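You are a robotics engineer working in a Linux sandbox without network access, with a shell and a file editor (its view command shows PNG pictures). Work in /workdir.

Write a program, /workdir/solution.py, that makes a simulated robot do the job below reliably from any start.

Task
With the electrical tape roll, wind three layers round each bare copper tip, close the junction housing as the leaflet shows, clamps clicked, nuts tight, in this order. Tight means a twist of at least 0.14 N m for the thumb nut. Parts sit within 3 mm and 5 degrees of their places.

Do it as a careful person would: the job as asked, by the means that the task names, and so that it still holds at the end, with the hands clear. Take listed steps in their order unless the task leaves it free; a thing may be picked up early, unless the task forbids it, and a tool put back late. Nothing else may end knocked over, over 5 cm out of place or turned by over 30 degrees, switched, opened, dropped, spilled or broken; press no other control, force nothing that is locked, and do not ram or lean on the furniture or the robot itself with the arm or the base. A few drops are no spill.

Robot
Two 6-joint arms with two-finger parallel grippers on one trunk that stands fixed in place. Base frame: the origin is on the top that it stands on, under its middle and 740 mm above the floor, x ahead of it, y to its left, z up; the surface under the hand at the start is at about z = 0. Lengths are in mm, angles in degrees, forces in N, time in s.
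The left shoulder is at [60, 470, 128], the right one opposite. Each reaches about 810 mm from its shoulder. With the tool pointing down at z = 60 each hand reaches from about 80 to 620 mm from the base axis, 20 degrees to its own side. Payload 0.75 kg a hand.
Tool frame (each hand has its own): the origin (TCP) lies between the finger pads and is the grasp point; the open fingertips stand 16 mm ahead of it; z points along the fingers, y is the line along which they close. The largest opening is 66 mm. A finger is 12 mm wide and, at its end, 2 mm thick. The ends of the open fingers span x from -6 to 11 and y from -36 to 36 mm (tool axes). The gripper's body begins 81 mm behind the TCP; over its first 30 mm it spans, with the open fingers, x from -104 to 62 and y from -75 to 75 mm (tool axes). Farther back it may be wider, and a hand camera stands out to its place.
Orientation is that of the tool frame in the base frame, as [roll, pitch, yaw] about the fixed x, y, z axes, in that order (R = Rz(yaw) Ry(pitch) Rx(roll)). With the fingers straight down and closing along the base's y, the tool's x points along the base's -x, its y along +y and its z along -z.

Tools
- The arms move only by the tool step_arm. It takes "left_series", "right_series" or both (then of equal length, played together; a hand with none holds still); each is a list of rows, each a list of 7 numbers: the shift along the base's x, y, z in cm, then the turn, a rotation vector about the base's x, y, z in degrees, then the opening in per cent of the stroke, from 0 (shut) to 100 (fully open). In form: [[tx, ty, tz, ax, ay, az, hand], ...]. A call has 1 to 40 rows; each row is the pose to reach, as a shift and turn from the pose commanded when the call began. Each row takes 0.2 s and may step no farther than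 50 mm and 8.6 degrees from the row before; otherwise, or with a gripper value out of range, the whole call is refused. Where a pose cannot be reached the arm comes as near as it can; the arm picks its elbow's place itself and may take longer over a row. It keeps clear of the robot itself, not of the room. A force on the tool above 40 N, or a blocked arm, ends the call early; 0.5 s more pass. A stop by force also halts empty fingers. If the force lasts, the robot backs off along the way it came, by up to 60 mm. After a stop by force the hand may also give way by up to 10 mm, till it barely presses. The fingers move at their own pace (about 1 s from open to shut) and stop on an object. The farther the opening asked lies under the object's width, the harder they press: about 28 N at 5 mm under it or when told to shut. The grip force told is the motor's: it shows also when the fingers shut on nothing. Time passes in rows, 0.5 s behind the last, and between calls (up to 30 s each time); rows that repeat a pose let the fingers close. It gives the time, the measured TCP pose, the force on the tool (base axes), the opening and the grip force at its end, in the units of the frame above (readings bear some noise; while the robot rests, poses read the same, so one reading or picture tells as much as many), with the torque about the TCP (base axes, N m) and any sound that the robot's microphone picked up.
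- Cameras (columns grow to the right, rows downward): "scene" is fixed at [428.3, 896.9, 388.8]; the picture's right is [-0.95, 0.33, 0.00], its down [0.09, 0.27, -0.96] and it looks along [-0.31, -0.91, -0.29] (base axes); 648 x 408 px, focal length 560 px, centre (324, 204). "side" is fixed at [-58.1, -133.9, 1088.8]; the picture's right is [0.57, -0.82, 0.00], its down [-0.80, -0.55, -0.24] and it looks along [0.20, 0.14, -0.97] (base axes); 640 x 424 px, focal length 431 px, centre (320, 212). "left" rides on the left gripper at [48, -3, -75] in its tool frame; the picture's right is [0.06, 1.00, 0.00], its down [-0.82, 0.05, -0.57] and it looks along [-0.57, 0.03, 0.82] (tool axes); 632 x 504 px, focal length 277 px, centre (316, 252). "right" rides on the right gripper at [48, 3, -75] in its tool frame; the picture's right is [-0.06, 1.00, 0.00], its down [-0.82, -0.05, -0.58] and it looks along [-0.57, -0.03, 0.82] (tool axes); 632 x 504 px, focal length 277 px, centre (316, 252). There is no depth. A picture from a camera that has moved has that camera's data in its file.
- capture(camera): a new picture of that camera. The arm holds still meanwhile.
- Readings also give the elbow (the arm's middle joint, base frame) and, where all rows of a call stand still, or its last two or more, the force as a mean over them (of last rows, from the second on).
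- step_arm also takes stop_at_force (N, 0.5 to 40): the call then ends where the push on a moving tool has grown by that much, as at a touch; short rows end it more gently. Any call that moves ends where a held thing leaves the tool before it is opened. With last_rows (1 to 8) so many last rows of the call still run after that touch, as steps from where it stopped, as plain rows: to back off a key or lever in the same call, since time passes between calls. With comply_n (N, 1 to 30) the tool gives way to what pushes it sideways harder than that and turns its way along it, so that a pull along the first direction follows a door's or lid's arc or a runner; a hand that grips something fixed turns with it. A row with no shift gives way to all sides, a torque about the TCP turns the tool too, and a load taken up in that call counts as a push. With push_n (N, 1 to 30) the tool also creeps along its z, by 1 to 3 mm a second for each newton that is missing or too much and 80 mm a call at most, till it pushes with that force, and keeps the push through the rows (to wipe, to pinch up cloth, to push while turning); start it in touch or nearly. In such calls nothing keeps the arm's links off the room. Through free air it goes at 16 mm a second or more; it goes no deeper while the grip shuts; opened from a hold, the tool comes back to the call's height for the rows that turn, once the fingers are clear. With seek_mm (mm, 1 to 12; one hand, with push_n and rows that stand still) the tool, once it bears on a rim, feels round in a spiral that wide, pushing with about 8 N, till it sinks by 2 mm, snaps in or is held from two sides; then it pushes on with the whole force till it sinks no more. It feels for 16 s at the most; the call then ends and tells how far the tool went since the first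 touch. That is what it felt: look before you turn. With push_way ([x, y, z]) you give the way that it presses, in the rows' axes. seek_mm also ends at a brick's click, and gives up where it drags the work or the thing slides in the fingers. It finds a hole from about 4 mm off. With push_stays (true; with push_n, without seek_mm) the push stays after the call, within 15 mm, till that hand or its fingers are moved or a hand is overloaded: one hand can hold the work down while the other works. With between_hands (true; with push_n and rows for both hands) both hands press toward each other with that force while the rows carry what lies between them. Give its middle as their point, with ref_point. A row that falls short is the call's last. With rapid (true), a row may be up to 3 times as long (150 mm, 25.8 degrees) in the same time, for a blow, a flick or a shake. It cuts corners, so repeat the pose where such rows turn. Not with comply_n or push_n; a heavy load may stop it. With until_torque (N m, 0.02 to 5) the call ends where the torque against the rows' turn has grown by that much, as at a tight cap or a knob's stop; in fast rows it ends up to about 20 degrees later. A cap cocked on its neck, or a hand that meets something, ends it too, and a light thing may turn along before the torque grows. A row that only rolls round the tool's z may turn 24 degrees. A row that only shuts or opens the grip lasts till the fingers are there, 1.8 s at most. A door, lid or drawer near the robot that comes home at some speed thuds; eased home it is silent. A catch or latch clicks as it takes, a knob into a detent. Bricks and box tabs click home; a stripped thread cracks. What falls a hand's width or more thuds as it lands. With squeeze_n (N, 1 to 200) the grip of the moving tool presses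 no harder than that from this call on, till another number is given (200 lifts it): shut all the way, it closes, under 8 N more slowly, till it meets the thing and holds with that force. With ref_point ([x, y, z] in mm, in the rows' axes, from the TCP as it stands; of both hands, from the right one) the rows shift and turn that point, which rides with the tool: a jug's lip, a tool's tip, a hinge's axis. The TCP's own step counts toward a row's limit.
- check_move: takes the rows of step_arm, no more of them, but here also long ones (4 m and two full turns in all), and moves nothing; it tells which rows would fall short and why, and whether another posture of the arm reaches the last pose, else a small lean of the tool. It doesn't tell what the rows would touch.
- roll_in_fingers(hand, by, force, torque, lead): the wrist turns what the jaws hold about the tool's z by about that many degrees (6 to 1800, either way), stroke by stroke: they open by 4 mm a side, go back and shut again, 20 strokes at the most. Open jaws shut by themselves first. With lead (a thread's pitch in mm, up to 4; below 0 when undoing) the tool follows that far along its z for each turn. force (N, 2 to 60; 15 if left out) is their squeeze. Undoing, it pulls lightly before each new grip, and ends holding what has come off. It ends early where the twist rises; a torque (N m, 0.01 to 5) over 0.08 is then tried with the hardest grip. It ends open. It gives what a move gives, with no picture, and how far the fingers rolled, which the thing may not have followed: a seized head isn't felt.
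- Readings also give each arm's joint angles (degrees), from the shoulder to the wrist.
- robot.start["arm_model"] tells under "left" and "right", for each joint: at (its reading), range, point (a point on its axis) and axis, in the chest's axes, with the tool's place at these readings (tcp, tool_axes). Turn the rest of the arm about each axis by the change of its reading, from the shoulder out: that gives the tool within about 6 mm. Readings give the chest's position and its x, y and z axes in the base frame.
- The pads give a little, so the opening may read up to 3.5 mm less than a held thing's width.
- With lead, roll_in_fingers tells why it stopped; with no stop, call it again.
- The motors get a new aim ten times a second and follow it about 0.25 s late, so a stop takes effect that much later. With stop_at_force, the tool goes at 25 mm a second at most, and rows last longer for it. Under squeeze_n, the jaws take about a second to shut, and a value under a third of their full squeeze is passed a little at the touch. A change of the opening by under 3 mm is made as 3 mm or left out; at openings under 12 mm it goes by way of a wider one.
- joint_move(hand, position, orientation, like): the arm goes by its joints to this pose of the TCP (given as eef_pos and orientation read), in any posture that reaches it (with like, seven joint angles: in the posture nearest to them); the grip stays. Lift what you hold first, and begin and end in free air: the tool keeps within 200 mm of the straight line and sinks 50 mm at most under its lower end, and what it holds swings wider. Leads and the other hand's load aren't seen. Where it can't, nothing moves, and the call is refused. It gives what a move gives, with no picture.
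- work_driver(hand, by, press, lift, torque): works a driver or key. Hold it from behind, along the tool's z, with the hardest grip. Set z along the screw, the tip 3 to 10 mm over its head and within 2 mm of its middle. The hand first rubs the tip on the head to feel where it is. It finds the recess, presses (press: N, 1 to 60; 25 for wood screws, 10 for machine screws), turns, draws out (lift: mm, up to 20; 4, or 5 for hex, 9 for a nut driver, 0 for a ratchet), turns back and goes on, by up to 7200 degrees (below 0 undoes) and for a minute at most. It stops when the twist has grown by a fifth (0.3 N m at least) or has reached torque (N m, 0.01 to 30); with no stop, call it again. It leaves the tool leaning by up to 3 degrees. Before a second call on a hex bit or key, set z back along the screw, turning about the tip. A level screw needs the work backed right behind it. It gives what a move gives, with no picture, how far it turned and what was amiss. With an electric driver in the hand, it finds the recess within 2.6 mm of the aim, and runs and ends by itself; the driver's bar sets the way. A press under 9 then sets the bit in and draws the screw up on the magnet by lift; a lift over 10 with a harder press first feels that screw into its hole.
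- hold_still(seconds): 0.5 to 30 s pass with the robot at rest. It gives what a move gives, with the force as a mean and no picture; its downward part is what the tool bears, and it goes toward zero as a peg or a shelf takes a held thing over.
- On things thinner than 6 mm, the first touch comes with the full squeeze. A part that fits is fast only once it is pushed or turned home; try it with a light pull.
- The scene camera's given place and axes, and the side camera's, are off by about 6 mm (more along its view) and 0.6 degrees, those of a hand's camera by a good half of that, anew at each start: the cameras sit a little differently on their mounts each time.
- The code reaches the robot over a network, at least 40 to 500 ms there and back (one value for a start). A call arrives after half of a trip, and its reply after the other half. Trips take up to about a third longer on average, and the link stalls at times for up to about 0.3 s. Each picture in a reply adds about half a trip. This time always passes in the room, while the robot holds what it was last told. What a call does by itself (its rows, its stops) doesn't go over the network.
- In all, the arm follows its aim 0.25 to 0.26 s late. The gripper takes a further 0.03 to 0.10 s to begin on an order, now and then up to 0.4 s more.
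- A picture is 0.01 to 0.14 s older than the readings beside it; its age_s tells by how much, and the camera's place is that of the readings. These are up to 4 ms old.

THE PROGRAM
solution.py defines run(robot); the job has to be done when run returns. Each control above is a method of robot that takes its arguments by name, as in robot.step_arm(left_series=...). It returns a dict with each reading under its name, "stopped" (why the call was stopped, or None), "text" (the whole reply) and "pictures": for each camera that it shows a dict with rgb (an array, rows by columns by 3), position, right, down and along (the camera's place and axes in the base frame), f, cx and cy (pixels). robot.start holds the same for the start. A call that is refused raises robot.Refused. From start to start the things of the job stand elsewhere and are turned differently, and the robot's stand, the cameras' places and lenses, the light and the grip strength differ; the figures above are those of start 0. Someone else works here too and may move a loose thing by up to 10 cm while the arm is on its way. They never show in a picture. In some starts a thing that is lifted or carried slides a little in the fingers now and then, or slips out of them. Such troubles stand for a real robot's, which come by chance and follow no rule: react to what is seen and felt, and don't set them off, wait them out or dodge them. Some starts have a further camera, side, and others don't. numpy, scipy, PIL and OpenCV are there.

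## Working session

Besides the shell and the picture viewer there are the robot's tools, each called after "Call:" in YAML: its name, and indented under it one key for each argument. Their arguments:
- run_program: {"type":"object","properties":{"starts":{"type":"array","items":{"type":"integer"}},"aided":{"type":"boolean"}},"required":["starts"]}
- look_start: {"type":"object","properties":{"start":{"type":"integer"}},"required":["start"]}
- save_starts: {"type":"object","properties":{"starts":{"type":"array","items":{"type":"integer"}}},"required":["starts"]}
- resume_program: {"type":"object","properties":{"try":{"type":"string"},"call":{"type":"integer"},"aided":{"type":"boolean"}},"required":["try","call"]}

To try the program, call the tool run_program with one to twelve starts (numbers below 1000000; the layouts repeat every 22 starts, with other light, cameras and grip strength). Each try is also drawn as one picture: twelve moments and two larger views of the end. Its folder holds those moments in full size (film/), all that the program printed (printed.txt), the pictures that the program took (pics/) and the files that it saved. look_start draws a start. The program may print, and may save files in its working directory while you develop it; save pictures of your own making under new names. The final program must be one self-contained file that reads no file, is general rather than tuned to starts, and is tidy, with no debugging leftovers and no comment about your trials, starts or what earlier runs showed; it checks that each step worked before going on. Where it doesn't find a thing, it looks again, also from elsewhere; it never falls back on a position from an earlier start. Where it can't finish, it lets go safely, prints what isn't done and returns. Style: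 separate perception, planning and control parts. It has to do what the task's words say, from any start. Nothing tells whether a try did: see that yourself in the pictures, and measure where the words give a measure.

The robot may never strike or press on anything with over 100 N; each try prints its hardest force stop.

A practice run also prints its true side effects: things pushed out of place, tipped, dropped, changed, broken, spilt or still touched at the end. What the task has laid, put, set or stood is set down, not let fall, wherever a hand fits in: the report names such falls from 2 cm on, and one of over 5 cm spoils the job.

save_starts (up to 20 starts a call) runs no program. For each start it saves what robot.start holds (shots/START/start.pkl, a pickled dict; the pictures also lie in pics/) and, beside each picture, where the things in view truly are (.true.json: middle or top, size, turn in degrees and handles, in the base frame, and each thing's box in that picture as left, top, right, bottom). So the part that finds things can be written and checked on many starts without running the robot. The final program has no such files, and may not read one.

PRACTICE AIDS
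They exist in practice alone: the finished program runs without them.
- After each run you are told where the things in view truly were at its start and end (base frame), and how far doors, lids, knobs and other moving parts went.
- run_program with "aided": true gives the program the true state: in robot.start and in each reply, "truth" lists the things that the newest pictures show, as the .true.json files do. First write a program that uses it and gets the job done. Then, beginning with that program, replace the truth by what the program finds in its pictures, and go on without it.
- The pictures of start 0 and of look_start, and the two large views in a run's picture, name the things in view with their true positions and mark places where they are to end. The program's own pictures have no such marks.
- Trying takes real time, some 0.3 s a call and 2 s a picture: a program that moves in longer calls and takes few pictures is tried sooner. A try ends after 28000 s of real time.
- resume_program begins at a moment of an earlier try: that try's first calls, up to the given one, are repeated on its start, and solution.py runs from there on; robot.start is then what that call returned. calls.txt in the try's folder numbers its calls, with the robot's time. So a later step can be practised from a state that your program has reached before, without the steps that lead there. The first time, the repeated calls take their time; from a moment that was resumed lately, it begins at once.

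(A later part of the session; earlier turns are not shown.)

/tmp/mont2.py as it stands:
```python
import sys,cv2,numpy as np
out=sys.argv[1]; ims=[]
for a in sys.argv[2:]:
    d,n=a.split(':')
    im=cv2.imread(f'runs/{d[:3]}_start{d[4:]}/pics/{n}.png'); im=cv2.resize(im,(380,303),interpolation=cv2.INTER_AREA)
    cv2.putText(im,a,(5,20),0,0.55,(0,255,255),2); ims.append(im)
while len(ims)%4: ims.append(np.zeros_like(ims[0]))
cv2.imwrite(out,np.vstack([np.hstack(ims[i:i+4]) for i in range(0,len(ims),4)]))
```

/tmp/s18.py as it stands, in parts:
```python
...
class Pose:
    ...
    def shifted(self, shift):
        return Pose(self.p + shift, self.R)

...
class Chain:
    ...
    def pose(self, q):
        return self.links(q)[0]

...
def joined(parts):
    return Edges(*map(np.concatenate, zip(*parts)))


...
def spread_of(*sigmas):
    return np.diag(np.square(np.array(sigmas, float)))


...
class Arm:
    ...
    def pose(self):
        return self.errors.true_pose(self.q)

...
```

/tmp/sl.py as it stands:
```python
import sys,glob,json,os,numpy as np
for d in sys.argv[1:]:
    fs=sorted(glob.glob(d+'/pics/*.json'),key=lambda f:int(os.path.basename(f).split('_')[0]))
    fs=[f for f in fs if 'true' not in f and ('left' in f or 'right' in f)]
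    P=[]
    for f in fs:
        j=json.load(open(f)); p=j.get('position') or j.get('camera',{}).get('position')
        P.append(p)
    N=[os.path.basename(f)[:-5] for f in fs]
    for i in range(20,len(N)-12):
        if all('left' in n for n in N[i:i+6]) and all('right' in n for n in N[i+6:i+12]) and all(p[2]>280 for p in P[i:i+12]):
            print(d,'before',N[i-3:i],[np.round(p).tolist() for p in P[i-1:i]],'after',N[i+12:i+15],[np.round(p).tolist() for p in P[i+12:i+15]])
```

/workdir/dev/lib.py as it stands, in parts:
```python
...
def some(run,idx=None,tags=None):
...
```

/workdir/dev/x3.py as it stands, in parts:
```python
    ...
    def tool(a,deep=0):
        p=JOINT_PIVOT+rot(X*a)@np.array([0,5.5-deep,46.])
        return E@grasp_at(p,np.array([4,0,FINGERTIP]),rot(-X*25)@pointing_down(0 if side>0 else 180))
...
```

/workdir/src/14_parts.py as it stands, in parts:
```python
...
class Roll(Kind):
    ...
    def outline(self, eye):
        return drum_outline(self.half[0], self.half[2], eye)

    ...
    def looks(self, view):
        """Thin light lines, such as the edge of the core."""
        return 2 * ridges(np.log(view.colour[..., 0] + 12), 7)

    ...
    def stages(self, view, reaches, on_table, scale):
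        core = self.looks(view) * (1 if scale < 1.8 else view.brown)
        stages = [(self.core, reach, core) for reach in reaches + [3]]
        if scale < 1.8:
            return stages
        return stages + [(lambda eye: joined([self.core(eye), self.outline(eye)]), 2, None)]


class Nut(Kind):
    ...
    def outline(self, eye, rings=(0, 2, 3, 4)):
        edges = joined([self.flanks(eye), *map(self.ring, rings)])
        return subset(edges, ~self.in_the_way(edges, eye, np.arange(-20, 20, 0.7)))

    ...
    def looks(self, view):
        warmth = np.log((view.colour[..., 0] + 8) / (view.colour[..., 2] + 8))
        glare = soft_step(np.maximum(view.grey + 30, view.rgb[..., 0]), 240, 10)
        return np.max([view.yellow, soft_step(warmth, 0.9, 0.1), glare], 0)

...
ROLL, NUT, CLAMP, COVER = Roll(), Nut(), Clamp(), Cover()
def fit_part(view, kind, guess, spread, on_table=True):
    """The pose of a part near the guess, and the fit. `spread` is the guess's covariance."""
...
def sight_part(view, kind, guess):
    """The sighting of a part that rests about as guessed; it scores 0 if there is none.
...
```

```bash
cd /workdir && rm -rf /tmp/src_v4 && cp -r src /tmp/src_v4 && python - <<'E'
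def sub(f,a,b):
    s=open(f).read(); assert s.count(a)==1,(f,a,s.count(a)); open(f,'w').write(s.replace(a,b))
sub('src/14_parts.py','''        core = self.looks(view) * (1 if scale < 1.8 else view.brown)
        stages = [(self.core, reach, core) for reach in reaches + [3]]
        if scale < 1.8:
            return stages
        return stages + [(lambda eye: joined([self.core(eye), self.outline(eye)]), 2, None)]
''','''        lines = self.looks(view)
        if scale < 1.8:
            return [(self.core, reach, lines) for reach in reaches + [3]]
        # From close by the core's brown tells it from glints, unless glare has bleached it.
        core = np.maximum(lines * view.brown, np.minimum(lines, 0.45))
        return ([(self.core, reach, core) for reach in reaches + [3]]
                + [(lambda eye: joined([self.core(eye), self.outline(eye)]), 2, None)])
''')
E
cat > dev/rolltest2.py <<'E'
exec(open('dev/lib.py').read())
old={}
for f in sorted(glob.glob('/tmp/src_v4/[01]*.py')): exec(open(f).read(),old)
rng=np.random.default_rng(0)
for run in sys.argv[1:]:
    tr=[];he=[];k=0
    for v in some(run,tags=('track','look_at_held')):
        if v.tag=='track' and v.d['parts'] and v.d['parts'][0][0]=='tape roll':
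            for _ in range(4):
                g=Pose(*v.d['parts'][0][3]).shifted(rng.normal(size=3)*(3,3,1));a=sight_part(v,ROLL,g);b=old['sight_part'](v,old['ROLL'],g)
                tr.append((a.score,b.score,np.linalg.norm(a.pose.p-b.pose.p)))
        if v.tag=='look_at_held' and v.d['held'] and v.d['held'][0]=='tape roll':
            k+=1
            if k%3!=1: continue
            ax=np.kron(np.eye(2),v.tool.R);g=v.tool@Pose(*v.d['held'][1])
            for sg in ((1.5,.5,.6,1.5,2,1.5),(5,1,5,3,8,3)):
                sp=ax@spread_of(*sg)@ax.T;a,fa=fit_part(v,ROLL,g,sp,False);b,fb=old['fit_part'](v,old['ROLL'],g,sp,False)
                he.append((fa.support,fb.support,np.linalg.norm(a.p-b.p)))
    f=lambda x:'n%d min new %.2f old %.2f mean %.2f %.2f maxdiff %.2f'%(len(x),*np.min(x,0)[:2],*np.mean(x,0)[:2],np.max(x,0)[2]) if x else '-'
    print(run,'track',f(tr),'| held',f(he),flush=True)
E
python dev/glare.py | cut -c1-190 & R=$(ls -d runs/0{25,26,28,29,30}_* | while read d; do ls $d/log*.pkl >/dev/null 2>&1 && basename $d; done | head -30); wait; echo $R | xargs -n5 -P2 timeout 500 python dev/rolltest2.py
```

```text
371 ref 0.98 [304. -81. 145.] | sup 0.98 con 0.81 [0.88 0.88 0.88 0.88 0.76 0.88 0.88 0.88] [0.1 0.1 0.1 0.1 0.3 0.1 0.1 0.1] det [('tape roll', np.float64(0.88))]
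374 ref 0.97 [305. -79. 144.] | sup 0.97 con 0.93 [1.   0.99 0.99 0.99 0.99 0.99 0.99 1.  ] [0.1 0.1 0.1 0.1 0.1 0.1 0.1 0. ] det [('tape roll', np.float64(0.99))]
378 ref 0.92 [305. -82. 141.] | sup 0.96 con 0.94 [1. 1. 1. 1. 1. 1. 1. 1.] [0. 0. 0. 0. 0. 0. 0. 0.] det [('tape roll', np.float64(1.0))]
414 ref 0.88 [304. -80. 145.] | sup 0.96 con 0.97 [1.03 1.03 1.03 0.93 1.03 1.03 1.03 1.03] [0.1 0.1 0.1 0.1 0.1 0.1 0.1 0.1] det [('tape roll', np.float64(1.03))]
417 ref 0.98 [307. -83. 125.] | sup 0.98 con 1.00 [1.08 1.1  1.1  1.1  1.09 1.1  1.1  1.1 ] [0.1 0.  0.  0.  0.  0.  0.  0. ] det [('tape roll', np.float64(1.1))]
453 ref 0.96 [306. -80. 146.] | sup 0.96 con 1.00 [1.07 1.06 1.06 1.07 1.07 1.07 1.07 1.07] [0. 0. 0. 0. 0. 0. 0. 0.] det [('tape roll', np.float64(1.07))]
455 ref 0.97 [307. -82. 126.] | sup 0.98 con 1.00 [0.98 1.09 1.1  1.08 1.09 1.1  1.09 1.08] [0.8 0.  0.  0.4 0.  0.  0.1 0.4] det [('tape roll', np.float64(1.1))]
489 ref 1.00 [306. -81. 144.] | sup 1.00 con 0.98 [1.09 1.08 0.87 1.08 1.08 1.08 1.08 0.88] [0.1 0.1 0.1 0.1 0.1 0.1 0.1 0.3] det [('tape roll', np.float64(1.08))]
525 ref 0.98 [307. -83. 145.] | sup 1.00 con 1.00 [1.11 1.11 1.11 1.11 1.11 1.11 1.11 1.11] [0. 0. 0. 0. 0. 0. 0. 0.] det [('tape roll', np.float64(1.11))]
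560 ref 0.99 [306. -79. 145.] | sup 0.99 con 1.00 [1.1  0.88 1.09 1.1  1.09 1.1  0.87 1.01] [0.1 0.1 0.  0.  0.  0.  0.  0.2] det [('tape roll', np.float64(1.1))]
563 ref 0.95 [306. -82. 126.] | sup 0.96 con 0.99 [1.05 1.06 1.06 1.06 1.05 1.06 1.05 1.06] [0. 0. 0. 0. 0. 0. 0. 0.] det [('tape roll', np.float64(1.06))]
025_start102 track n8 min new 0.84 old 0.84 mean 1.03 1.03 maxdiff 0.01 | held n24 min new 0.76 old 0.75 mean 0.89 0.89 maxdiff 0.56
025_start85 track n16 min new 1.02 old 1.02 mean 1.04 1.04 maxdiff 0.73 | held n24 min new 0.88 old 0.87 mean 0.93 0.92 maxdiff 0.16
025_start103 track n8 min new 0.99 old 0.97 mean 1.01 1.01 maxdiff 0.66 | held n24 min new 0.66 old 0.65 mean 0.79 0.82 maxdiff 0.48
025_start86 track n12 min new 0.93 old 0.89 mean 0.99 0.95 maxdiff 0.54 | held n24 min new 0.76 old 0.77 mean 0.83 0.84 maxdiff 0.48
025_start71 track n8 min new 0.99 old 0.99 mean 1.02 1.02 maxdiff 0.05 | held n24 min new 0.77 old 0.76 mean 0.83 0.84 maxdiff 0.34
025_start87 track n12 min new 0.87 old 0.85 mean 1.01 1.00 maxdiff 0.35 | held n24 min new 0.34 old 0.85 mean 0.90 0.92 maxdiff 3.55
025_start83 track n8 min new 0.99 old 1.00 mean 1.00 1.01 maxdiff 0.34 | held n24 min new 0.88 old 0.90 mean 0.93 0.93 maxdiff 0.31
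025_start96 track n16 min new 0.99 old 0.97 mean 1.01 1.01 maxdiff 1.33 | held n24 min new 0.71 old 0.70 mean 0.83 0.85 maxdiff 0.76
025_start84 track n8 min new 0.97 old 0.97 mean 1.01 0.99 maxdiff 0.11 | held n24 min new 0.32 old 0.53 mean 0.82 0.86 maxdiff 2.77
026_start103 track - | held -
026_start33 track - | held -
026_start45 track - | held -
026_start51 track - | held -
026_start60 track - | held -
025_start97 track n24 min new 0.95 old 0.92 mean 1.02 1.00 maxdiff 0.50 | held n28 min new 0.77 old 0.80 mean 0.88 0.88 maxdiff 0.52
026_start68 track - | held -
026_start71 track - | held -
026_start80 track - | held -
026_start86 track - | held -
026_start96 track - | held -
028_start111 track n8 min new 1.03 old 1.03 mean 1.06 1.05 maxdiff 0.10 | held n24 min new 0.82 old 0.82 mean 0.91 0.90 maxdiff 0.18
028_start112 track n16 min new 0.89 old 0.89 mean 0.96 0.95 maxdiff 0.42 | held n12 min new 0.67 old 0.72 mean 0.79 0.79 maxdiff 0.22
028_start120 track n8 min new 1.02 old 1.02 mean 1.03 1.03 maxdiff 0.08 | held n24 min new 0.34 old 0.54 mean 0.85 0.90 maxdiff 3.03
029_start110 track n8 min new 0.95 old 0.90 mean 0.95 0.93 maxdiff 1.65 | held n2 min new 0.85 old 0.85 mean 0.89 0.88 maxdiff 0.17
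029_start111 track n8 min new 0.97 old 0.98 mean 1.00 1.01 maxdiff 0.41 | held n2 min new 0.90 old 0.88 mean 0.91 0.90 maxdiff 0.10
029_start112 track n8 min new 0.99 old 0.98 mean 1.00 1.00 maxdiff 0.07 | held n2 min new 0.77 old 0.76 mean 0.77 0.77 maxdiff 0.22
028_start114 track n8 min new 1.06 old 1.05 mean 1.07 1.07 maxdiff 0.83 | held n24 min new 0.80 old 0.81 mean 0.85 0.85 maxdiff 0.23
029_start113 track n8 min new 0.97 old 0.97 mean 0.99 0.99 maxdiff 0.21 | held n2 min new 0.76 old 0.77 mean 0.77 0.77 maxdiff 0.09
028_start115 track n8 min new 1.03 old 1.03 mean 1.04 1.04 maxdiff 0.01 | held n24 min new 0.82 old 0.82 mean 0.88 0.88 maxdiff 0.17
028_start119 track n32 min new 0.97 old 0.97 mean 1.03 1.02 maxdiff 0.37 | held n28 min new 0.88 old 0.87 mean 0.91 0.91 maxdiff 0.09
```

```bash
cd /workdir && python - <<'E'
def sub(f,a,b):
    s=open(f).read(); assert s.count(a)==1,(f,a,s.count(a)); open(f,'w').write(s.replace(a,b))
sub('src/14_parts.py','''        core = np.maximum(lines * view.brown, np.minimum(lines, 0.45))
''','''        core = np.maximum(lines * view.brown, np.minimum(lines, 0.45 if on_table else 0))
''')
E
python dev/glare.py | cut -c1-105 & python dev/rolltest2.py 025_start87 025_start84 028_start120 025_start96; wait; ./build.sh; cp solution.py /tmp/final_v5.py
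# how often did the program survey anew without a logged trouble?
python /tmp/sl.py runs/032_* runs/033_* runs/034_* | grep -v start163 | cut -c1-200
```

```text
025_start87 track n12 min new 0.99 old 0.98 mean 1.03 1.03 maxdiff 0.14 | held n24 min new 0.85 old 0.85 mean 0.92 0.92 maxdiff 0.00
025_start84 track n8 min new 0.99 old 0.97 mean 1.01 0.99 maxdiff 0.04 | held n24 min new 0.53 old 0.53 mean 0.86 0.86 maxdiff 0.00
371 ref 0.98 [304. -81. 145.] | sup 0.98 con 0.81 [0.88 0.88 0.88 0.88 0.76 0.88 0.88 0.88] [0.1 0.1 0.1 
374 ref 0.97 [305. -79. 144.] | sup 0.97 con 0.93 [1.   0.99 0.99 0.99 0.99 0.99 0.99 1.  ] [0.1 0.1 0.1 
378 ref 0.92 [305. -82. 141.] | sup 0.96 con 0.94 [1. 1. 1. 1. 1. 1. 1. 1.] [0. 0. 0. 0. 0. 0. 0. 0.] det
414 ref 0.88 [304. -80. 145.] | sup 0.96 con 0.97 [1.03 1.03 1.03 0.93 1.03 1.03 1.03 1.03] [0.1 0.1 0.1 
417 ref 0.98 [307. -83. 125.] | sup 0.98 con 1.00 [1.08 1.1  1.1  1.1  1.09 1.1  1.1  1.1 ] [0.1 0.  0.  
453 ref 0.96 [306. -80. 146.] | sup 0.96 con 1.00 [1.07 1.06 1.06 1.07 1.07 1.07 1.07 1.07] [0. 0. 0. 0. 
455 ref 0.97 [307. -82. 126.] | sup 0.98 con 1.00 [0.98 1.09 1.1  1.08 1.09 1.1  1.09 1.08] [0.8 0.  0.  
489 ref 1.00 [306. -81. 144.] | sup 1.00 con 0.98 [1.09 1.08 0.87 1.08 1.08 1.08 1.08 0.88] [0.1 0.1 0.1 
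525 ref 0.98 [307. -83. 145.] | sup 1.00 con 1.00 [1.11 1.11 1.11 1.11 1.11 1.11 1.11 1.11] [0. 0. 0. 0. 
560 ref 0.99 [306. -79. 145.] | sup 0.99 con 1.00 [1.1  0.88 1.09 1.1  1.09 1.1  0.87 1.01] [0.1 0.1 0.  
563 ref 0.95 [306. -82. 126.] | sup 0.96 con 0.99 [1.05 1.06 1.06 1.06 1.05 1.06 1.05 1.06] [0. 0. 0. 0. 
028_start120 track n8 min new 0.95 old 0.94 mean 1.02 1.01 maxdiff 0.23 | held n24 min new 0.54 old 0.54 mean 0.90 0.90 maxdiff 0.00
025_start96 track n16 min new 0.99 old 0.97 mean 1.01 1.02 maxdiff 1.57 | held n24 min new 0.70 old 0.70 mean 0.85 0.85 maxdiff 0.00
runs/032_start126 before ['559_left', '563_right', '566_right'] [[136.0, -298.0, 115.0]] after ['608_right', '611_right', '616_right'] [[141.0, -297.0, 133.0], [142.0, -299.0, 115.0], [141.0, -300.0, 
runs/032_start130 before ['526_right', '528_right', '529_right'] [[178.0, -284.0, 178.0]] after ['564_right', '566_right', '571_right'] [[175.0, -266.0, 148.0], [177.0, -263.0, 129.0], [177.0, -263.0,
runs/033_start134 before ['552_right', '554_right', '562_right'] [[47.0, -252.0, 118.0]] after ['601_right', '602_right', '606_right'] [[216.0, -2.0, 174.0], [216.0, -2.0, 174.0], [15.0, -247.0, 133.0
runs/033_start135 before ['539_left', '541_left', '548_left'] [[180.0, 274.0, 106.0]] after ['590_left', '595_left', '597_left'] [[182.0, -32.0, 144.0], [180.0, 276.0, 124.0], [179.0, 275.0, 106.0]]
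runs/033_start135 before ['623_right', '626_right', '632_right'] [[62.0, -287.0, 120.0]] after ['672_right', '673_right', '678_right'] [[216.0, -4.0, 172.0], [216.0, -4.0, 172.0], [19.0, -344.0, 134.0
runs/033_start138 before ['649_right', '651_right', '658_right'] [[401.0, -184.0, 117.0]] after ['698_right', '699_right', '703_right'] [[217.0, -127.0, 173.0], [217.0, -127.0, 173.0], [263.0, -205.0,
runs/033_start141 before ['708_right', '712_right', '729_right'] [[9.0, -76.0, 120.0]] after ['769_right', '770_right', '773_right'] [[216.0, -31.0, 171.0], [216.0, -31.0, 171.0], [45.0, -159.0, 71.0]
runs/033_start142 before ['630_right', '635_right', '638_right'] [[219.0, 101.0, 161.0]] after ['679_right', '680_right', '684_right'] [[214.0, 96.0, 179.0], [214.0, 96.0, 179.0], [215.0, 96.0, 153.0]
runs/033_start143 before ['551_left', '557_left', '561_left'] [[208.0, 366.0, 120.0]] after ['605_left', '610_left', '612_left'] [[181.0, 47.0, 161.0], [207.0, 366.0, 139.0], [209.0, 365.0, 121.0]]
runs/034_start147 before ['415_left', '427_left', '428_left'] [[109.0, 112.0, 144.0]] after ['463_right', '464_right', '469_left'] [[100.0, -145.0, 115.0], [100.0, -145.0, 115.0], [87.0, 119.0, 134.0]
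```

```bash
cd /workdir && for s in 147 145; do ls runs/034_start$s/pics/*.png | sed 's/.*\///;s/.png//;s/_left/L/;s/_right/R/' | sort -n | awk '$1+0>365' | tr '\n' ' '; echo; echo; done
```

```text
372L 375L 381L 385R 388R 394R 399L 401L 412L 415L 427L 428L 432L 434L 436L 438L 440L 442L 448R 450R 452R 454R 456R 458R 463R 464R 469L 471L 478L 480L 492L 494L 501L 503L 513L 515L 520L 522L 532L 536L 543L 545L 547L 550L 559L 562L 572L 576R 579R 590R 595R 606R 608R 618R 624R 627R 637R 641R 648R 652L 657L 662L 674L 679L 682L 692L 698R 700R 706R 712R 716R 725R 733R 739R 747R 753R 760R 769R 778R 783R 785R 791R 795R 804R 806R 814R 819R 821R 830R 837R 844R 851R 857R 864R 872R 881R 

370R 375L 377L 386L 389L 404L 406L 414L 416L 427L 429L 434L 438L 448L 454L 467L 472L 474L 482L 485L 493L 497L 499L 510L 512L 525L 527L 534L 536L 548L 550L 556L 558L 571L 573L 585L 587L 599L 603L 609L 611L 624L 627L 634L 639L 651R 653R 658R 663R 665R 673R 676R 685R 689L 694L 696L 701L 705L 707L 721L 725R 732R 738R 742R 746R 762R 768R 777R 784R 790R 796R 803R 810R 818L 822L 834L 839L 846L 854L 864L 870L 877L 883L 890L 898L 907L 
```

```bash
cd /workdir && python /tmp/mont2.py /tmp/g147.png 034_147:{399,412,415,427}_left 034_147:463_right 034_147:{469,478,492}_left 034_145:{485,497,510,525,536,548,558,571,587,599,611,624}_left
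```

```text
(no output)
```

View /tmp/g147.png

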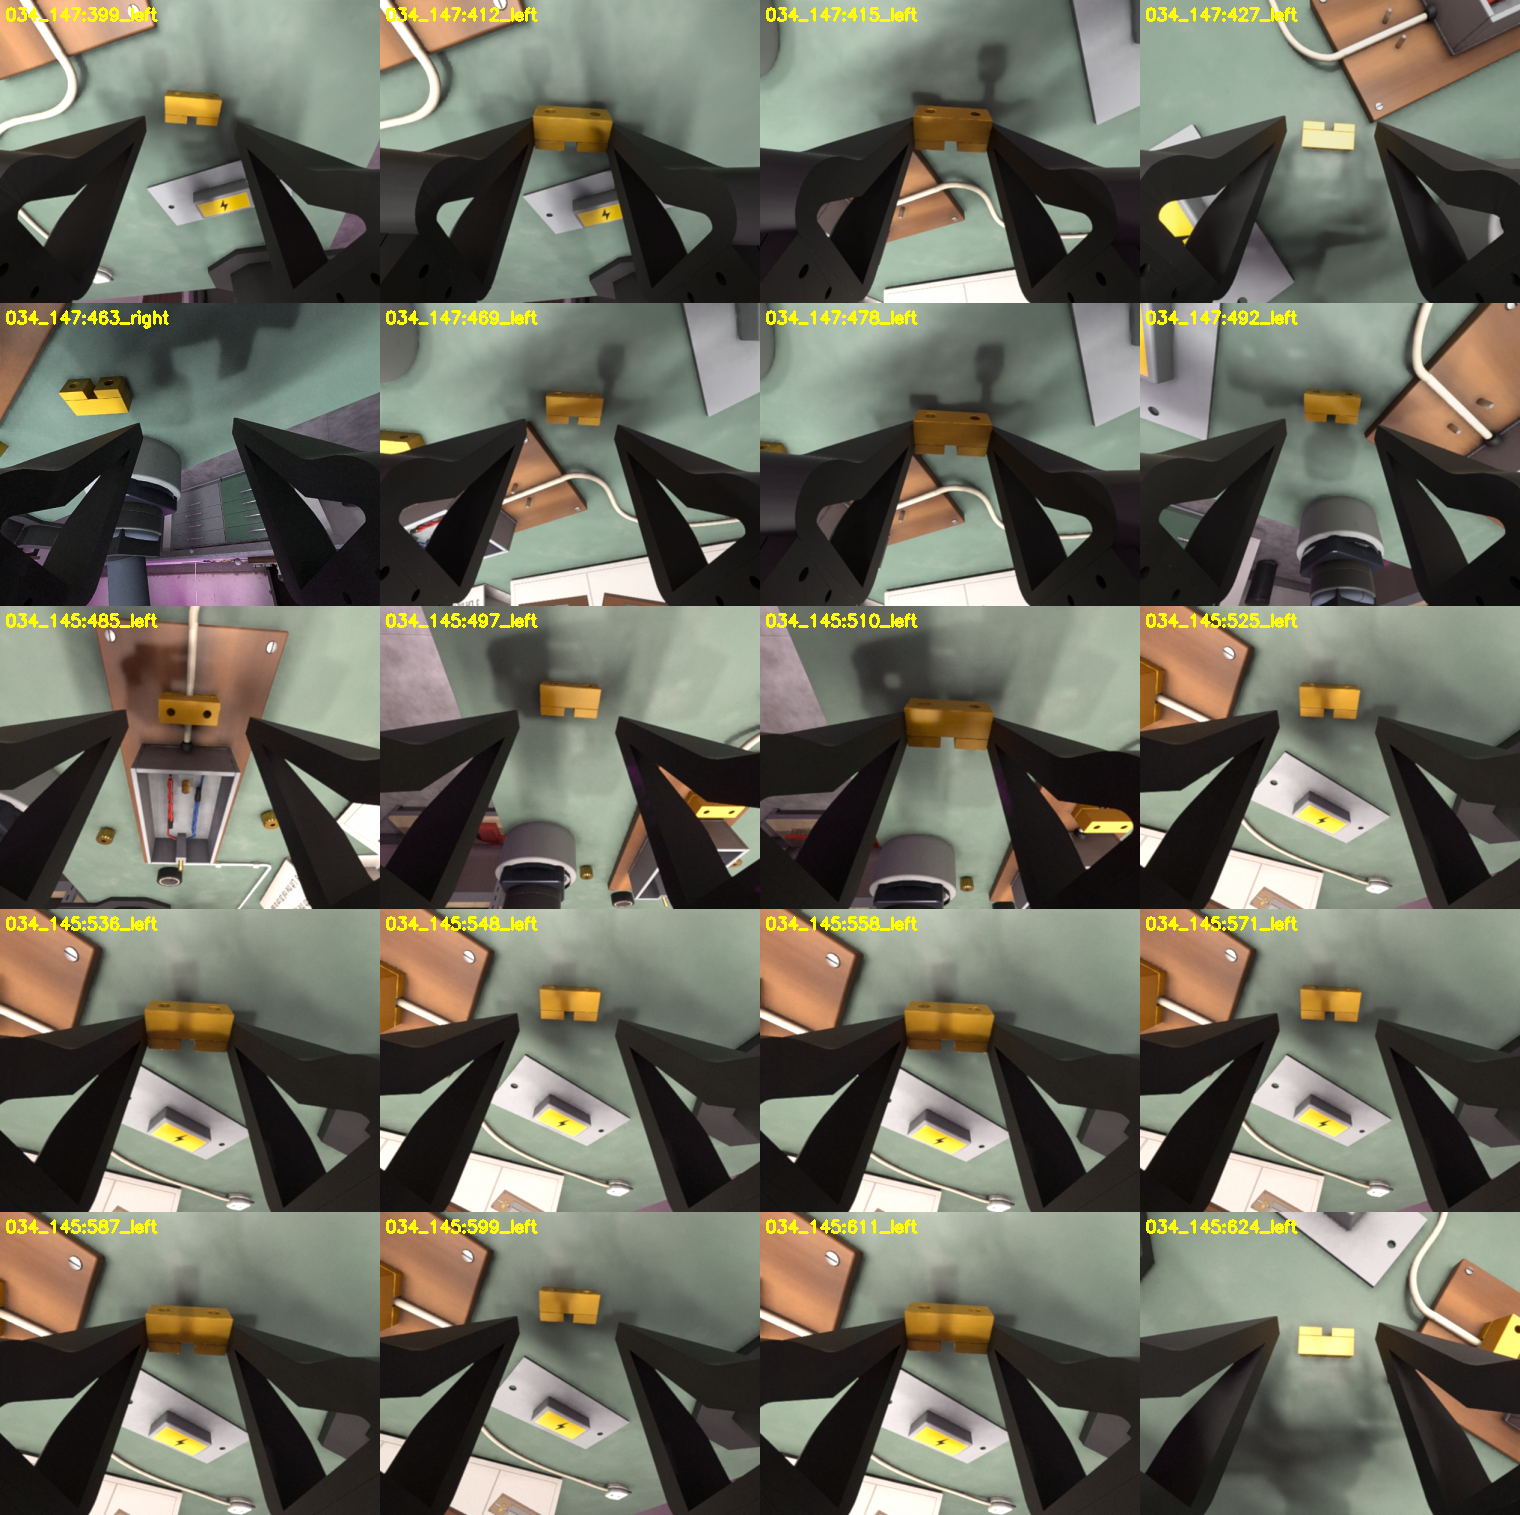

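```bash
cd /workdir && wc -l src/*.py solution.py && cmp solution.py /tmp/final_v5.py && grep -n "def plan_carry" -A110 src/20_planning.py
```

```text
   177 src/00_geometry.py
   324 src/10_perception.py
   325 src/14_parts.py
    31 src/16_joints.py
    76 src/18_errors.py
   384 src/20_planning.py
   296 src/30_control.py
   393 src/40_workbench.py
   290 src/90_job.py
  2296 solution.py
  4592 total
223:def plan_carry(scene, arms, part, errand):
224-    """The next carry that brings a part to its goal: straight there, or to a free spot from
225-    which it is taken in another way."""
226-    kind = part.kind
227-    ways = list(itertools.product(arms, GRASPS[kind]))
228-
229-    def ratings(poses, shifts=None):
230-        found = [best_pose(scene, arm, part, grasp, poses, shifts) for arm, grasp in ways]
231-        return np.array([each[0] for each in found]), [each[1] for each in found]
232-
233-    first, starts = ratings(alike(kind, part.pose))
234-    last, goals = ratings(errand.goals, errand.shifts)
235-    last[[not any(grasp is each for each in errand.grasps) for _, grasp in ways]] = -np.inf
236-    onward = last
237-    if np.minimum(first, last).max() < min(first.max(), last.max()) - DETOUR:
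238-        table = [ratings(alike(kind, stop)) for stop in stopovers(scene, part)]
239-        room = np.array([each[0] for each in table]).reshape(-1, len(ways))
240-        for _ in range(2 if table else 0):
241-            worth = np.minimum(room, onward).max(1)
242-            through = np.minimum(room, worth[:, None])
243-            onward = np.maximum(last, through.max(0) - DETOUR)
244-    rating = np.minimum(first - (onward > last) * DETOUR, onward)
245-    way = int((rating + 0.01 * np.maximum(onward, -ROOM)).argmax())
246-    direct = onward[way] == last[way]
247-    goal = goals[way] if direct else table[through[:, way].argmax()][1][way]
248-    return Plan(rating[way] + DETOUR * (not direct), *ways[way], starts[way], goal, direct)
249-
250-
251-def choose_carry(scene, arms, parts, errand):
252-    """The part to take next and its plan: one that lies about on the housing, else the easiest."""
253-    def merit(part, plan):
254-        return (plan.rating > NO_ROOM and scene.level_at(part.pose.p) > 0,
255-                plan.rating + DETOUR * plan.direct)
256-
257-    return max(((part, plan_carry(scene, arms, part, errand)) for part in parts),
258-               key=lambda each: merit(*each))
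259-
260-
261-def plan_return(scene, arms, holder, home):
262-    """A free spot at which the holder leaves its part, and the carry that takes the part from
263-    there to its home, turned as it was."""
264-    part = holder.held.part
265-    last, goal, arm, grasp = max(
266-        ((*best_pose(scene, arm, part, grasp, alike(part.kind, home)), arm, grasp)
267-         for arm in arms for grasp in GRASPS[part.kind]), key=lambda each: each[0])
268-    symmetry = home.inv() @ goal
269-
270-    def rating(spot):
271-        return min(best_pose(scene, holder, part, holder.held.grasp, [spot])[0],
272-                   best_pose(scene, arm, part, grasp, [spot @ symmetry])[0])
273-
274-    spot = max((pose for stop in stopovers(scene, part) for pose in alike(part.kind, stop)),
275-               key=rating, default=home)
276-    return spot, Plan(min(last, rating(spot)), arm, grasp, spot @ symmetry, goal, True)
277-
278-
279-def plan_press(scene, arms, clamp):
280-    """The arm, and its tool's pose, with which shut fingers best press a clamp down. So as not
281-    to cock it, their ends lie across it, a little toward the shoulder from which they push."""
282-    top = clamp.pose(Z * CLAMP.half)
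283-    ways = [(arm, grasp_at(top + 2.5 * heading(bearing(arm.chain.shoulder - top)), SHUT_TIPS,
284-                           pointing_down(clamp.pose.yaw + turn)))
285-            for arm in arms for turn in (-90, 90)]
286-    return max(ways, key=lambda way: rate_hand(scene, *way, 0, top[2])
287-               - np.linalg.norm(top - way[0].chain.shoulder) / 50)
288-
289-
290-# ---- Tape and joints
291-
292-ORBIT = 47.0        # the radius on which the roll's middle circles a tip
293-
294-
295-def copper(scene, side):
296-    return scene.end(side)(JOINT_PIVOT + Z * (JOINT_LENGTH - COPPER_LENGTH / 2))
297-
298-
299-def taping_errand(scene):
300-    """The roll has to circle both tips, held level, with the hand's camera looking ahead."""
301-    housing, sides = scene.housing, (1, -1)
302-    shifts = [copper(scene, side) - housing.p + ORBIT * heading(angle)
303-              for side in sides for angle in range(0, 360, 45)]
304-    shifts += [copper(scene, side) - housing.p + Z * 70 for side in sides]
305-    return Errand(ROLL, [housing @ lying(0, 0, yaw) for yaw in range(-45, 46, 15)],
306-                  GRASPS[ROLL][:2], shifts)
307-
308-
309-def touching_side(arm, tool, tip):
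310-    """The bearing from which the roll's rim is pressed on a tip: one at which the camera sees
311-    the tip, and near the way in which the arm gives without rising or sinking."""
312-    sideways = bearing(tip - arm.chain.shoulder) + 90
313-    return tool.yaw + np.clip(wrap(sideways - tool.yaw, 180), -35, 35)
314-
315-
316-def lifted(arm, tool, height):
317-    """The tool so much higher, leaning away from the shoulder as far as the reach requires."""
318-    axis = unit(np.cross(Z, arm.chain.shoulder - tool.p))
319-    poses = [tool.moved(np.r_[Z * height, lean * axis]) for lean in range(0, 41, 5)]
320-    return max(poses, key=lambda pose: min(arm.margin(pose), 6))
321-
322-
323-def pusher(end, side, angle):
324-    """The pose in which shut fingers lie against a joint that is bent by this angle."""
325-    point = JOINT_PIVOT + rot(X * angle) @ (0, 5.5, 46)
326-    return end @ grasp_at(point, SHUT_TIPS, rot(-X * 25) @ pointing_down(90 - 90 * side))
327-
328-
329-# ---- Routes
330-
331-def straight_path(chain, start, goal, shares):
332-    """Poses at these shares of the straight way. The tool turns the way its joints allow."""
333-    q0, q1, twist = chain.joints(start), chain.joints(goal), start.twist_to(goal)
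```

```bash
cd /workdir && grep -n "def fetch" -B2 -A120 src/40_workbench.py src/90_job.py | cut -d- -f3- | head -220
```

```text
        self.park()

src/40_workbench.py:308:    def fetch(self, errand):
        """Take a loose part so that it can go to the errand's goal, if need be by way of free
        spots. Returns the arm that holds it and the goal."""
        misses = 0
        for _ in range(12):
            part, plan = choose_carry(self.scene, self.arms, self.loose(errand.kind), errand)
            if plan.rating < NO_ROOM:
                raise Trouble(f"no room to take the {errand.kind.name}")
            if not self.pick(part, plan):
                misses += 1
                if misses % 4 == 0 or not self.find_nearby(plan.arm, part):
                    self.look_again()
            elif plan.direct:
                return plan.arm, plan.goal
            else:
                self.set_down(plan.arm, plan.goal)
        raise Trouble(f"could not get hold of the {errand.kind.name}")

    # ---- Fitting

    def align(self, arm, goal, within=0.6):
        """Bring the held part to a pose in free air, by sight."""
        for _ in range(3):
            arm.move(arm.placing(goal), 40, within)
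            self.look_at_held(arm)
            if arm.miss(arm.placing(goal)) < within + 0.3:
                return

    def lower_onto(self, arm, touch, depth):
        """Lower the held part to the pose at which it meets its pins, and that much further."""
        self.align(arm, touch.shifted(Z * 7), 1.2)
        arm.move(arm.placing(touch.shifted(Z * 3)), 20, within=0.7)
        arm.go(arm.placing(touch.shifted(-Z * depth)), 15, touching=True)

    def clicked(self):
        """Whether the part that was slipped on last has snapped home and not popped off again."""
        heard = re.findall("snap|click|pop", " ".join(self.sounds))
        return bool(heard) and heard[-1] != "pop"

    def slip_on(self, arm, seat, pins):
        """Slip the held part over pins of this height, down to its seat."""
        def on_top():
            return arm.carried.p[2] > seat.p[2] + pins - 4

        touch = seat.shifted(Z * pins)
        self.travel(arm, arm.placing(touch.shifted(Z * 22)), within=2)
        self.look_at_held(arm)
        self.sounds.clear()
        for _ in range(4):
            self.lower_onto(arm, touch, 8)
            if on_top():
                arm.press(5, 2)
            if on_top():
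                arm.press(8, 1, seek_mm=4)
            if not on_top():
                arm.sink(arm.placing(seat), 4)
                if self.clicked() or arm.carried.p[2] < seat.p[2] + 5:
                    return
            arm.go(arm.placing(touch.shifted(Z * 12)), 20, touching=True)
        raise Trouble(f"the {arm.held.part.kind.name} does not go onto its pins")

    def count_as_fitted(self, part, pose):
        part.pose = pose
        self.scene.forget(part)
        self.scene.fitted.append(part)

    def part_at(self, kind, seat):
        """The part of this kind that is known to sit at this seat, or None."""
        for part in self.scene.fitted + self.scene.loose:
            if part.kind is kind and any(map(part.sits_at, alike(kind, seat))):
                self.count_as_fitted(part, seat)
                return part
        return None

    def press_on(self, part):
        """Press on the top of a fitted clamp with shut fingers until it clicks."""
        arm, tool = plan_press(self.scene, self.arms, part)
        arm.grip(arm.STROKE)
        self.travel(arm, tool.shifted(Z * 25), within=2)
        tool = tool.shifted((self.confirm(arm, part).p - part.pose.p) * (1, 1, 0))
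        arm.grip(0)
        arm.move(tool.shifted(Z * 5), 40, within=1)
        arm.bear_down(tool, self.clicked)
        arm.rise(HOVER)
        arm.grip(arm.STROKE)
        self.confirm(arm, part)
```

```bash
cd /workdir && sed -n 1,222p src/20_planning.py
```

```text
# ======================================================================================
# Planning
# ======================================================================================

def box_points(low, high, spacing):
    """Points all over the surface of a box."""
    axes = [np.linspace(a, b, int(np.ceil(abs(b - a) / spacing)) + 1) for a, b in zip(low, high)]
    points = np.array(list(itertools.product(*axes)))
    return points[((points == low) | (points == high)).any(1)]


FINGER_POINTS = np.vstack([np.linspace(a, b, 10) for a, b in (
    ((-1, 0, 16.2), (-27, 6, -47)), ((9, 0, 16.2), (19, 6, -47)),
    ((-1, 2.3, 16.2), (-27, 30, -47)), ((9, 2.3, 16.2), (21, 30, -47)))]
    + [box_points((-27, 5, -70), (32, 35, -45), 15)])
BODY_POINTS = np.vstack([box_points(*each, 18) for each in (
    ((-20, -75, -100), (25, 75, -70)), ((25, -20, -100), (60, 20, -76)),
    ((-104, -22, -125), (-20, 22, -81)), ((-116, -22, -135), (-70, 22, -108)),
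    ((-35, -40, -220), (35, 40, -100)))])
# The robot's camera pole and its arms' feet, as cylinders: two ends and a radius.
FEET = [(60, 470, 0), (60, -470, 0)]
ROBOT_PARTS = [((0, 0, 0), (0, 0, 60), 55), ((0, 0, 0), (0, 0, 100), 37), (*POLE, 26)] + [
    (foot, foot + Z * height, radius) for foot in FEET for height, radius in ((70, 100), (180, 68))]
KEEP_OUT = (85, 120)    # height and radius round a foot into which the robot lets no hand go


def hand_points(gap):
    finger = FINGER_POINTS + Y * gap / 2
    return np.vstack([finger, finger * (1, -1, 1), BODY_POINTS])


class Part:
    def __init__(self, kind, pose):
        self.kind, self.pose = kind, pose

    def sits_at(self, pose):
        twist = self.pose.twist_to(pose)
        return np.abs(twist[:3]).max() < 3.5 and np.abs(twist[3:]).max() < 5

    def distance(self, points):
        half = self.kind.half
        if self.kind in (ROLL, NUT):
            return cylinder_distance(points, self.pose(-Z * half), self.pose(Z * half), half[0])
        return box_distance(points, self.pose, half)


class Scene:
    """What is known to stand on the table."""

    def __init__(self, housing):
        self.housing = housing
        self.loose, self.fitted = [], []
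        self.table = TableMap()
        self.upright = {1, -1}

    @property
    def covered(self):
        return any(part.kind is COVER for part in self.fitted)

    def end(self, side):
        """The housing's frame, turned so that this end (1 or -1) is the one at +y."""
        return self.housing @ lying(0, 0, 90 - 90 * side)

    def solids(self, from_inside=False):
        """The housing and what is fitted to it, as blocks that stand on the table: for each
        the pose of its foot, and its half width, half length and height. The box is one block,
        or from inside four thick walls."""
        solids = [(self.housing, BOARD)] + ([] if from_inside else [(self.housing, BOX)])
        x, y, z = JOINT_PIVOT
        for side in (1, -1):
            blocks = [((0, STUD_Y), (3, 3, STUD_TOP))]
            if side in self.upright:
                blocks.append(((x, y), (4, 4, z + JOINT_LENGTH)))
            elif from_inside:
                blocks.append(((x, y - JOINT_LENGTH / 2), (4, JOINT_LENGTH / 2, z + 4)))
            if from_inside:
                blocks.append(((0, STUD_Y), (7, 7, BOX[2])))
                blocks += [(foot, (*BOX_INSIDE, BOX[2])) for foot in np.diag(2 * BOX_INSIDE)]
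            solids += [(self.end(side) @ lying(*foot), np.array(size)) for foot, size in blocks]
        return solids + [(lying(*part.pose.p[:2], part.pose.yaw), corner + Z * part.pose.p[2])
                         for part in self.fitted for corner in part.kind.blocks()]

    def level_at(self, point):
        local = np.abs(self.housing.inv()(point)[:2])
        if self.covered and (local < BOX[:2]).all():
            return BOX[2] + COVER.PLATE
        if (local < BOX_INSIDE).all():
            return BOX_FLOOR
        return BOARD[2] if (local < BOARD[:2]).all() else 0.0

    def is_free(self, pose, ignore=None):
        """Whether no part is known to be at this place."""
        return all(np.linalg.norm((part.pose.p - pose.p)[:2]) > 18
                   for part in self.fitted + self.loose if part is not ignore)

    def forget(self, part):
        """Drop a part, and any other of its kind that was thought to be in its place."""
        for parts in (self.loose, self.fitted):
            parts[:] = [each for each in parts if each.kind is not part.kind
                        or np.linalg.norm(each.pose.p - part.pose.p) > 15]

    def clearance(self, points, ignore=None, floor=0.0):
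        """How far the points are from everything that stands higher than the floor."""
        over_open_box = self.level_at(points[points[:, 2].argmin()]) == BOX_FLOOR
        distances = [cylinder_distance(points, *each) for each in ROBOT_PARTS]
        distances += [part.distance(points) for part in self.loose if part is not ignore]
        distances += [box_distance(points, pose, size) for pose, size in self.solids(over_open_box)
                      if size[2] > floor + 3]
        return min(*distances, self.table.distance(points))


# ---- Grasps

def grasp_at(point, pad, turn):
    """The tool in a part's frame, with the tool's point `pad` on the part's `point`."""
    return Pose(np.asarray(point, float) - turn @ pad, turn)


Grasp = namedtuple("Grasp", "tool width cost")
GRASPS = {
    ROLL: [Grasp(grasp_at(Z * 1.2, (4, 0, 10.7), pointing_down(0, pitch)), 49, abs(pitch) / 15)
           for pitch in (0, -15, -30, 30)]
    + [Grasp(grasp_at((0, wall, 1.2), (4, 0, 10.7), pointing_down(0, pitch)), 7.5, 1.5)
       for wall in (-20.8, 20.8) for pitch in (0, -15)],
    NUT: [Grasp(grasp_at(Z * 1.0, (0.5, 0, 10.2), pointing_down()), 22, 0)]
    + [Grasp(grasp_at((0, 0, 0), (4, 0, 12.5), pointing_down(0, pitch)), 22, 1)
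       for pitch in (12, -20, 40, -50, 90, -90, 130, -140, 180)],
    COVER: [Grasp(grasp_at(Z * 3.0, (4, 0, 10.7), pointing_down(90, pitch)), 30, -pitch / 15)
            for pitch in (0, -15)],
    CLAMP: [Grasp(grasp_at((0, 0, 0), (5.5, 0, 12.5), pointing_down(90, pitch)), 40, pitch % 90 > 0)
            for pitch in (0, 20, -20, 40, -50, 90, -90, 70, -70, 110, -110, 130, 180)]
    + [Grasp(grasp_at((x, 0, 0), (5.5, 0, 12.5), rot(X * turn) @ pointing_down(0, lean * x)),
             16 if turn % 180 == 0 else 20, 2.5)
       for turn in (0, 90, 180, -90) for x in (-11, 11) for lean in (0, 2.5)],
}
SHUT_TIPS = np.array([4, 0, FINGERTIP])
PLAY = 14.0         # how much wider than a part the fingers open
HOVER = 42.0        # height above a grasp from which the hand looks and comes down
ROOM = 20.0         # a clearance that is as good as any
NO_ROOM = -6.0      # the rating below which the hand does not fit
DETOUR = 3.0        # the gain in rating that is worth setting a part down on the way
Plan = namedtuple("Plan", "rating arm grasp start goal direct")


class Errand:
    """Where a part has to go: to one of the goals, held in one of the grasps. With `shifts`
    it is not let go there, but moved about by these."""

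    def __init__(self, kind, goals, grasps=None, shifts=None):
        self.kind, self.goals, self.shifts = kind, goals, shifts
        self.grasps = grasps or GRASPS[kind]


def leeway(arm, tool, points):
    """How far these points of the hand, as the robot reads them, stay out of its keep-out."""
    foot = arm.chain.shoulder * (1, 1, 0)
    if np.linalg.norm(tool.p - foot) > 330:
        return np.inf
    read = arm.chain.pose(arm.errors.joints_for(tool, rounds=1))
    return cylinder_distance(read(points), foot, foot + Z * KEEP_OUT[0], KEEP_OUT[1])


def backing_off(arm, tool, gap):
    """The level shift, along the pads, that gives the hand leeway at the arm's foot."""
    along = unit(np.cross(tool.R[:, 1], Z))
    along *= np.sign(along @ (tool.p - arm.chain.shoulder))
    return max((along * shift for shift in range(0, 17, 2)),
               key=lambda shift: min(leeway(arm, tool.shifted(shift), hand_points(gap)), 7))


def rate_hand(scene, arm, tool, gap, floor, ignore=None):
    """Rates the room that the hand has at a pose and straight above it."""
    if tool.R[2, 2] > -0.6 or abs(tool.R[2, 1]) > 0.3:
        return -np.inf
    above = tool.shifted(Z * HOVER)
    if any((np.abs(pose.twist_to(tool)) < (20, 20, 50, 12, 12, 25)).all() for pose in arm.barred):
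        return -np.inf
    room = min(ROOM, arm.margin(tool), arm.margin(above))
    if room < 0:
        return room - 100
    points = hand_points(gap)
    room = min(room, 2 * (tool(BODY_POINTS)[:, 2].min() - floor) - 8, leeway(arm, tool, points) + 8,
               scene.clearance(np.vstack([tool(points), above(points)]), ignore, floor))
    awkward = np.abs(arm.chain.joints(tool)[[3, 5]]).sum() / 300 + 30 * abs(tool.R[2, 1])
    return min(2 * room - 4, room, 4.5 + room * 0.35) - awkward


def best_pose(scene, arm, part, grasp, poses, shifts=None):
    """Of these poses of the part, the one at which the hand has most room, and its rating."""
    gap = grasp.width if shifts else min(grasp.width + PLAY, arm.STROKE)
    best = (-np.inf, None)
    for pose in poses:
        rating = np.inf
        for at in map(pose.shifted, shifts or [0]):
            floor = min(at.p[2] - np.abs(at.R[2]) @ part.kind.half, STUD_TOP)
            room = rate_hand(scene, arm, at @ grasp.tool, gap, floor, part)
            rating = min(rating, room - grasp.cost)
            if rating <= best[0]:
                break
        else:
            best = (rating, pose)
    return best


def alike(kind, pose):
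    return [pose @ symmetry for symmetry in kind.symmetries]


def stopovers(scene, part):
    """Poses on free spots of the table near the housing at which a part may be set down."""
    kind, spots = part.kind, []
    body = box_points(-kind.half, kind.half, 15)
    grid = np.array(list(itertools.product(range(100, 400, 20), range(-340, 360, 20))))
    for spot in grid[np.argsort(np.linalg.norm(grid - scene.housing.p[:2] * (1.3, 0.5), axis=1))]:
        if (len(spots) < 8 and all(np.linalg.norm(spot - other) > 70 for other in spots)
                and scene.clearance(Pose((*spot, 8))(body), part) > 32):
            spots.append(spot)
    return [kind.resting(*spot, scene.housing.yaw, stop) for spot in spots for stop in kind.stops]
```

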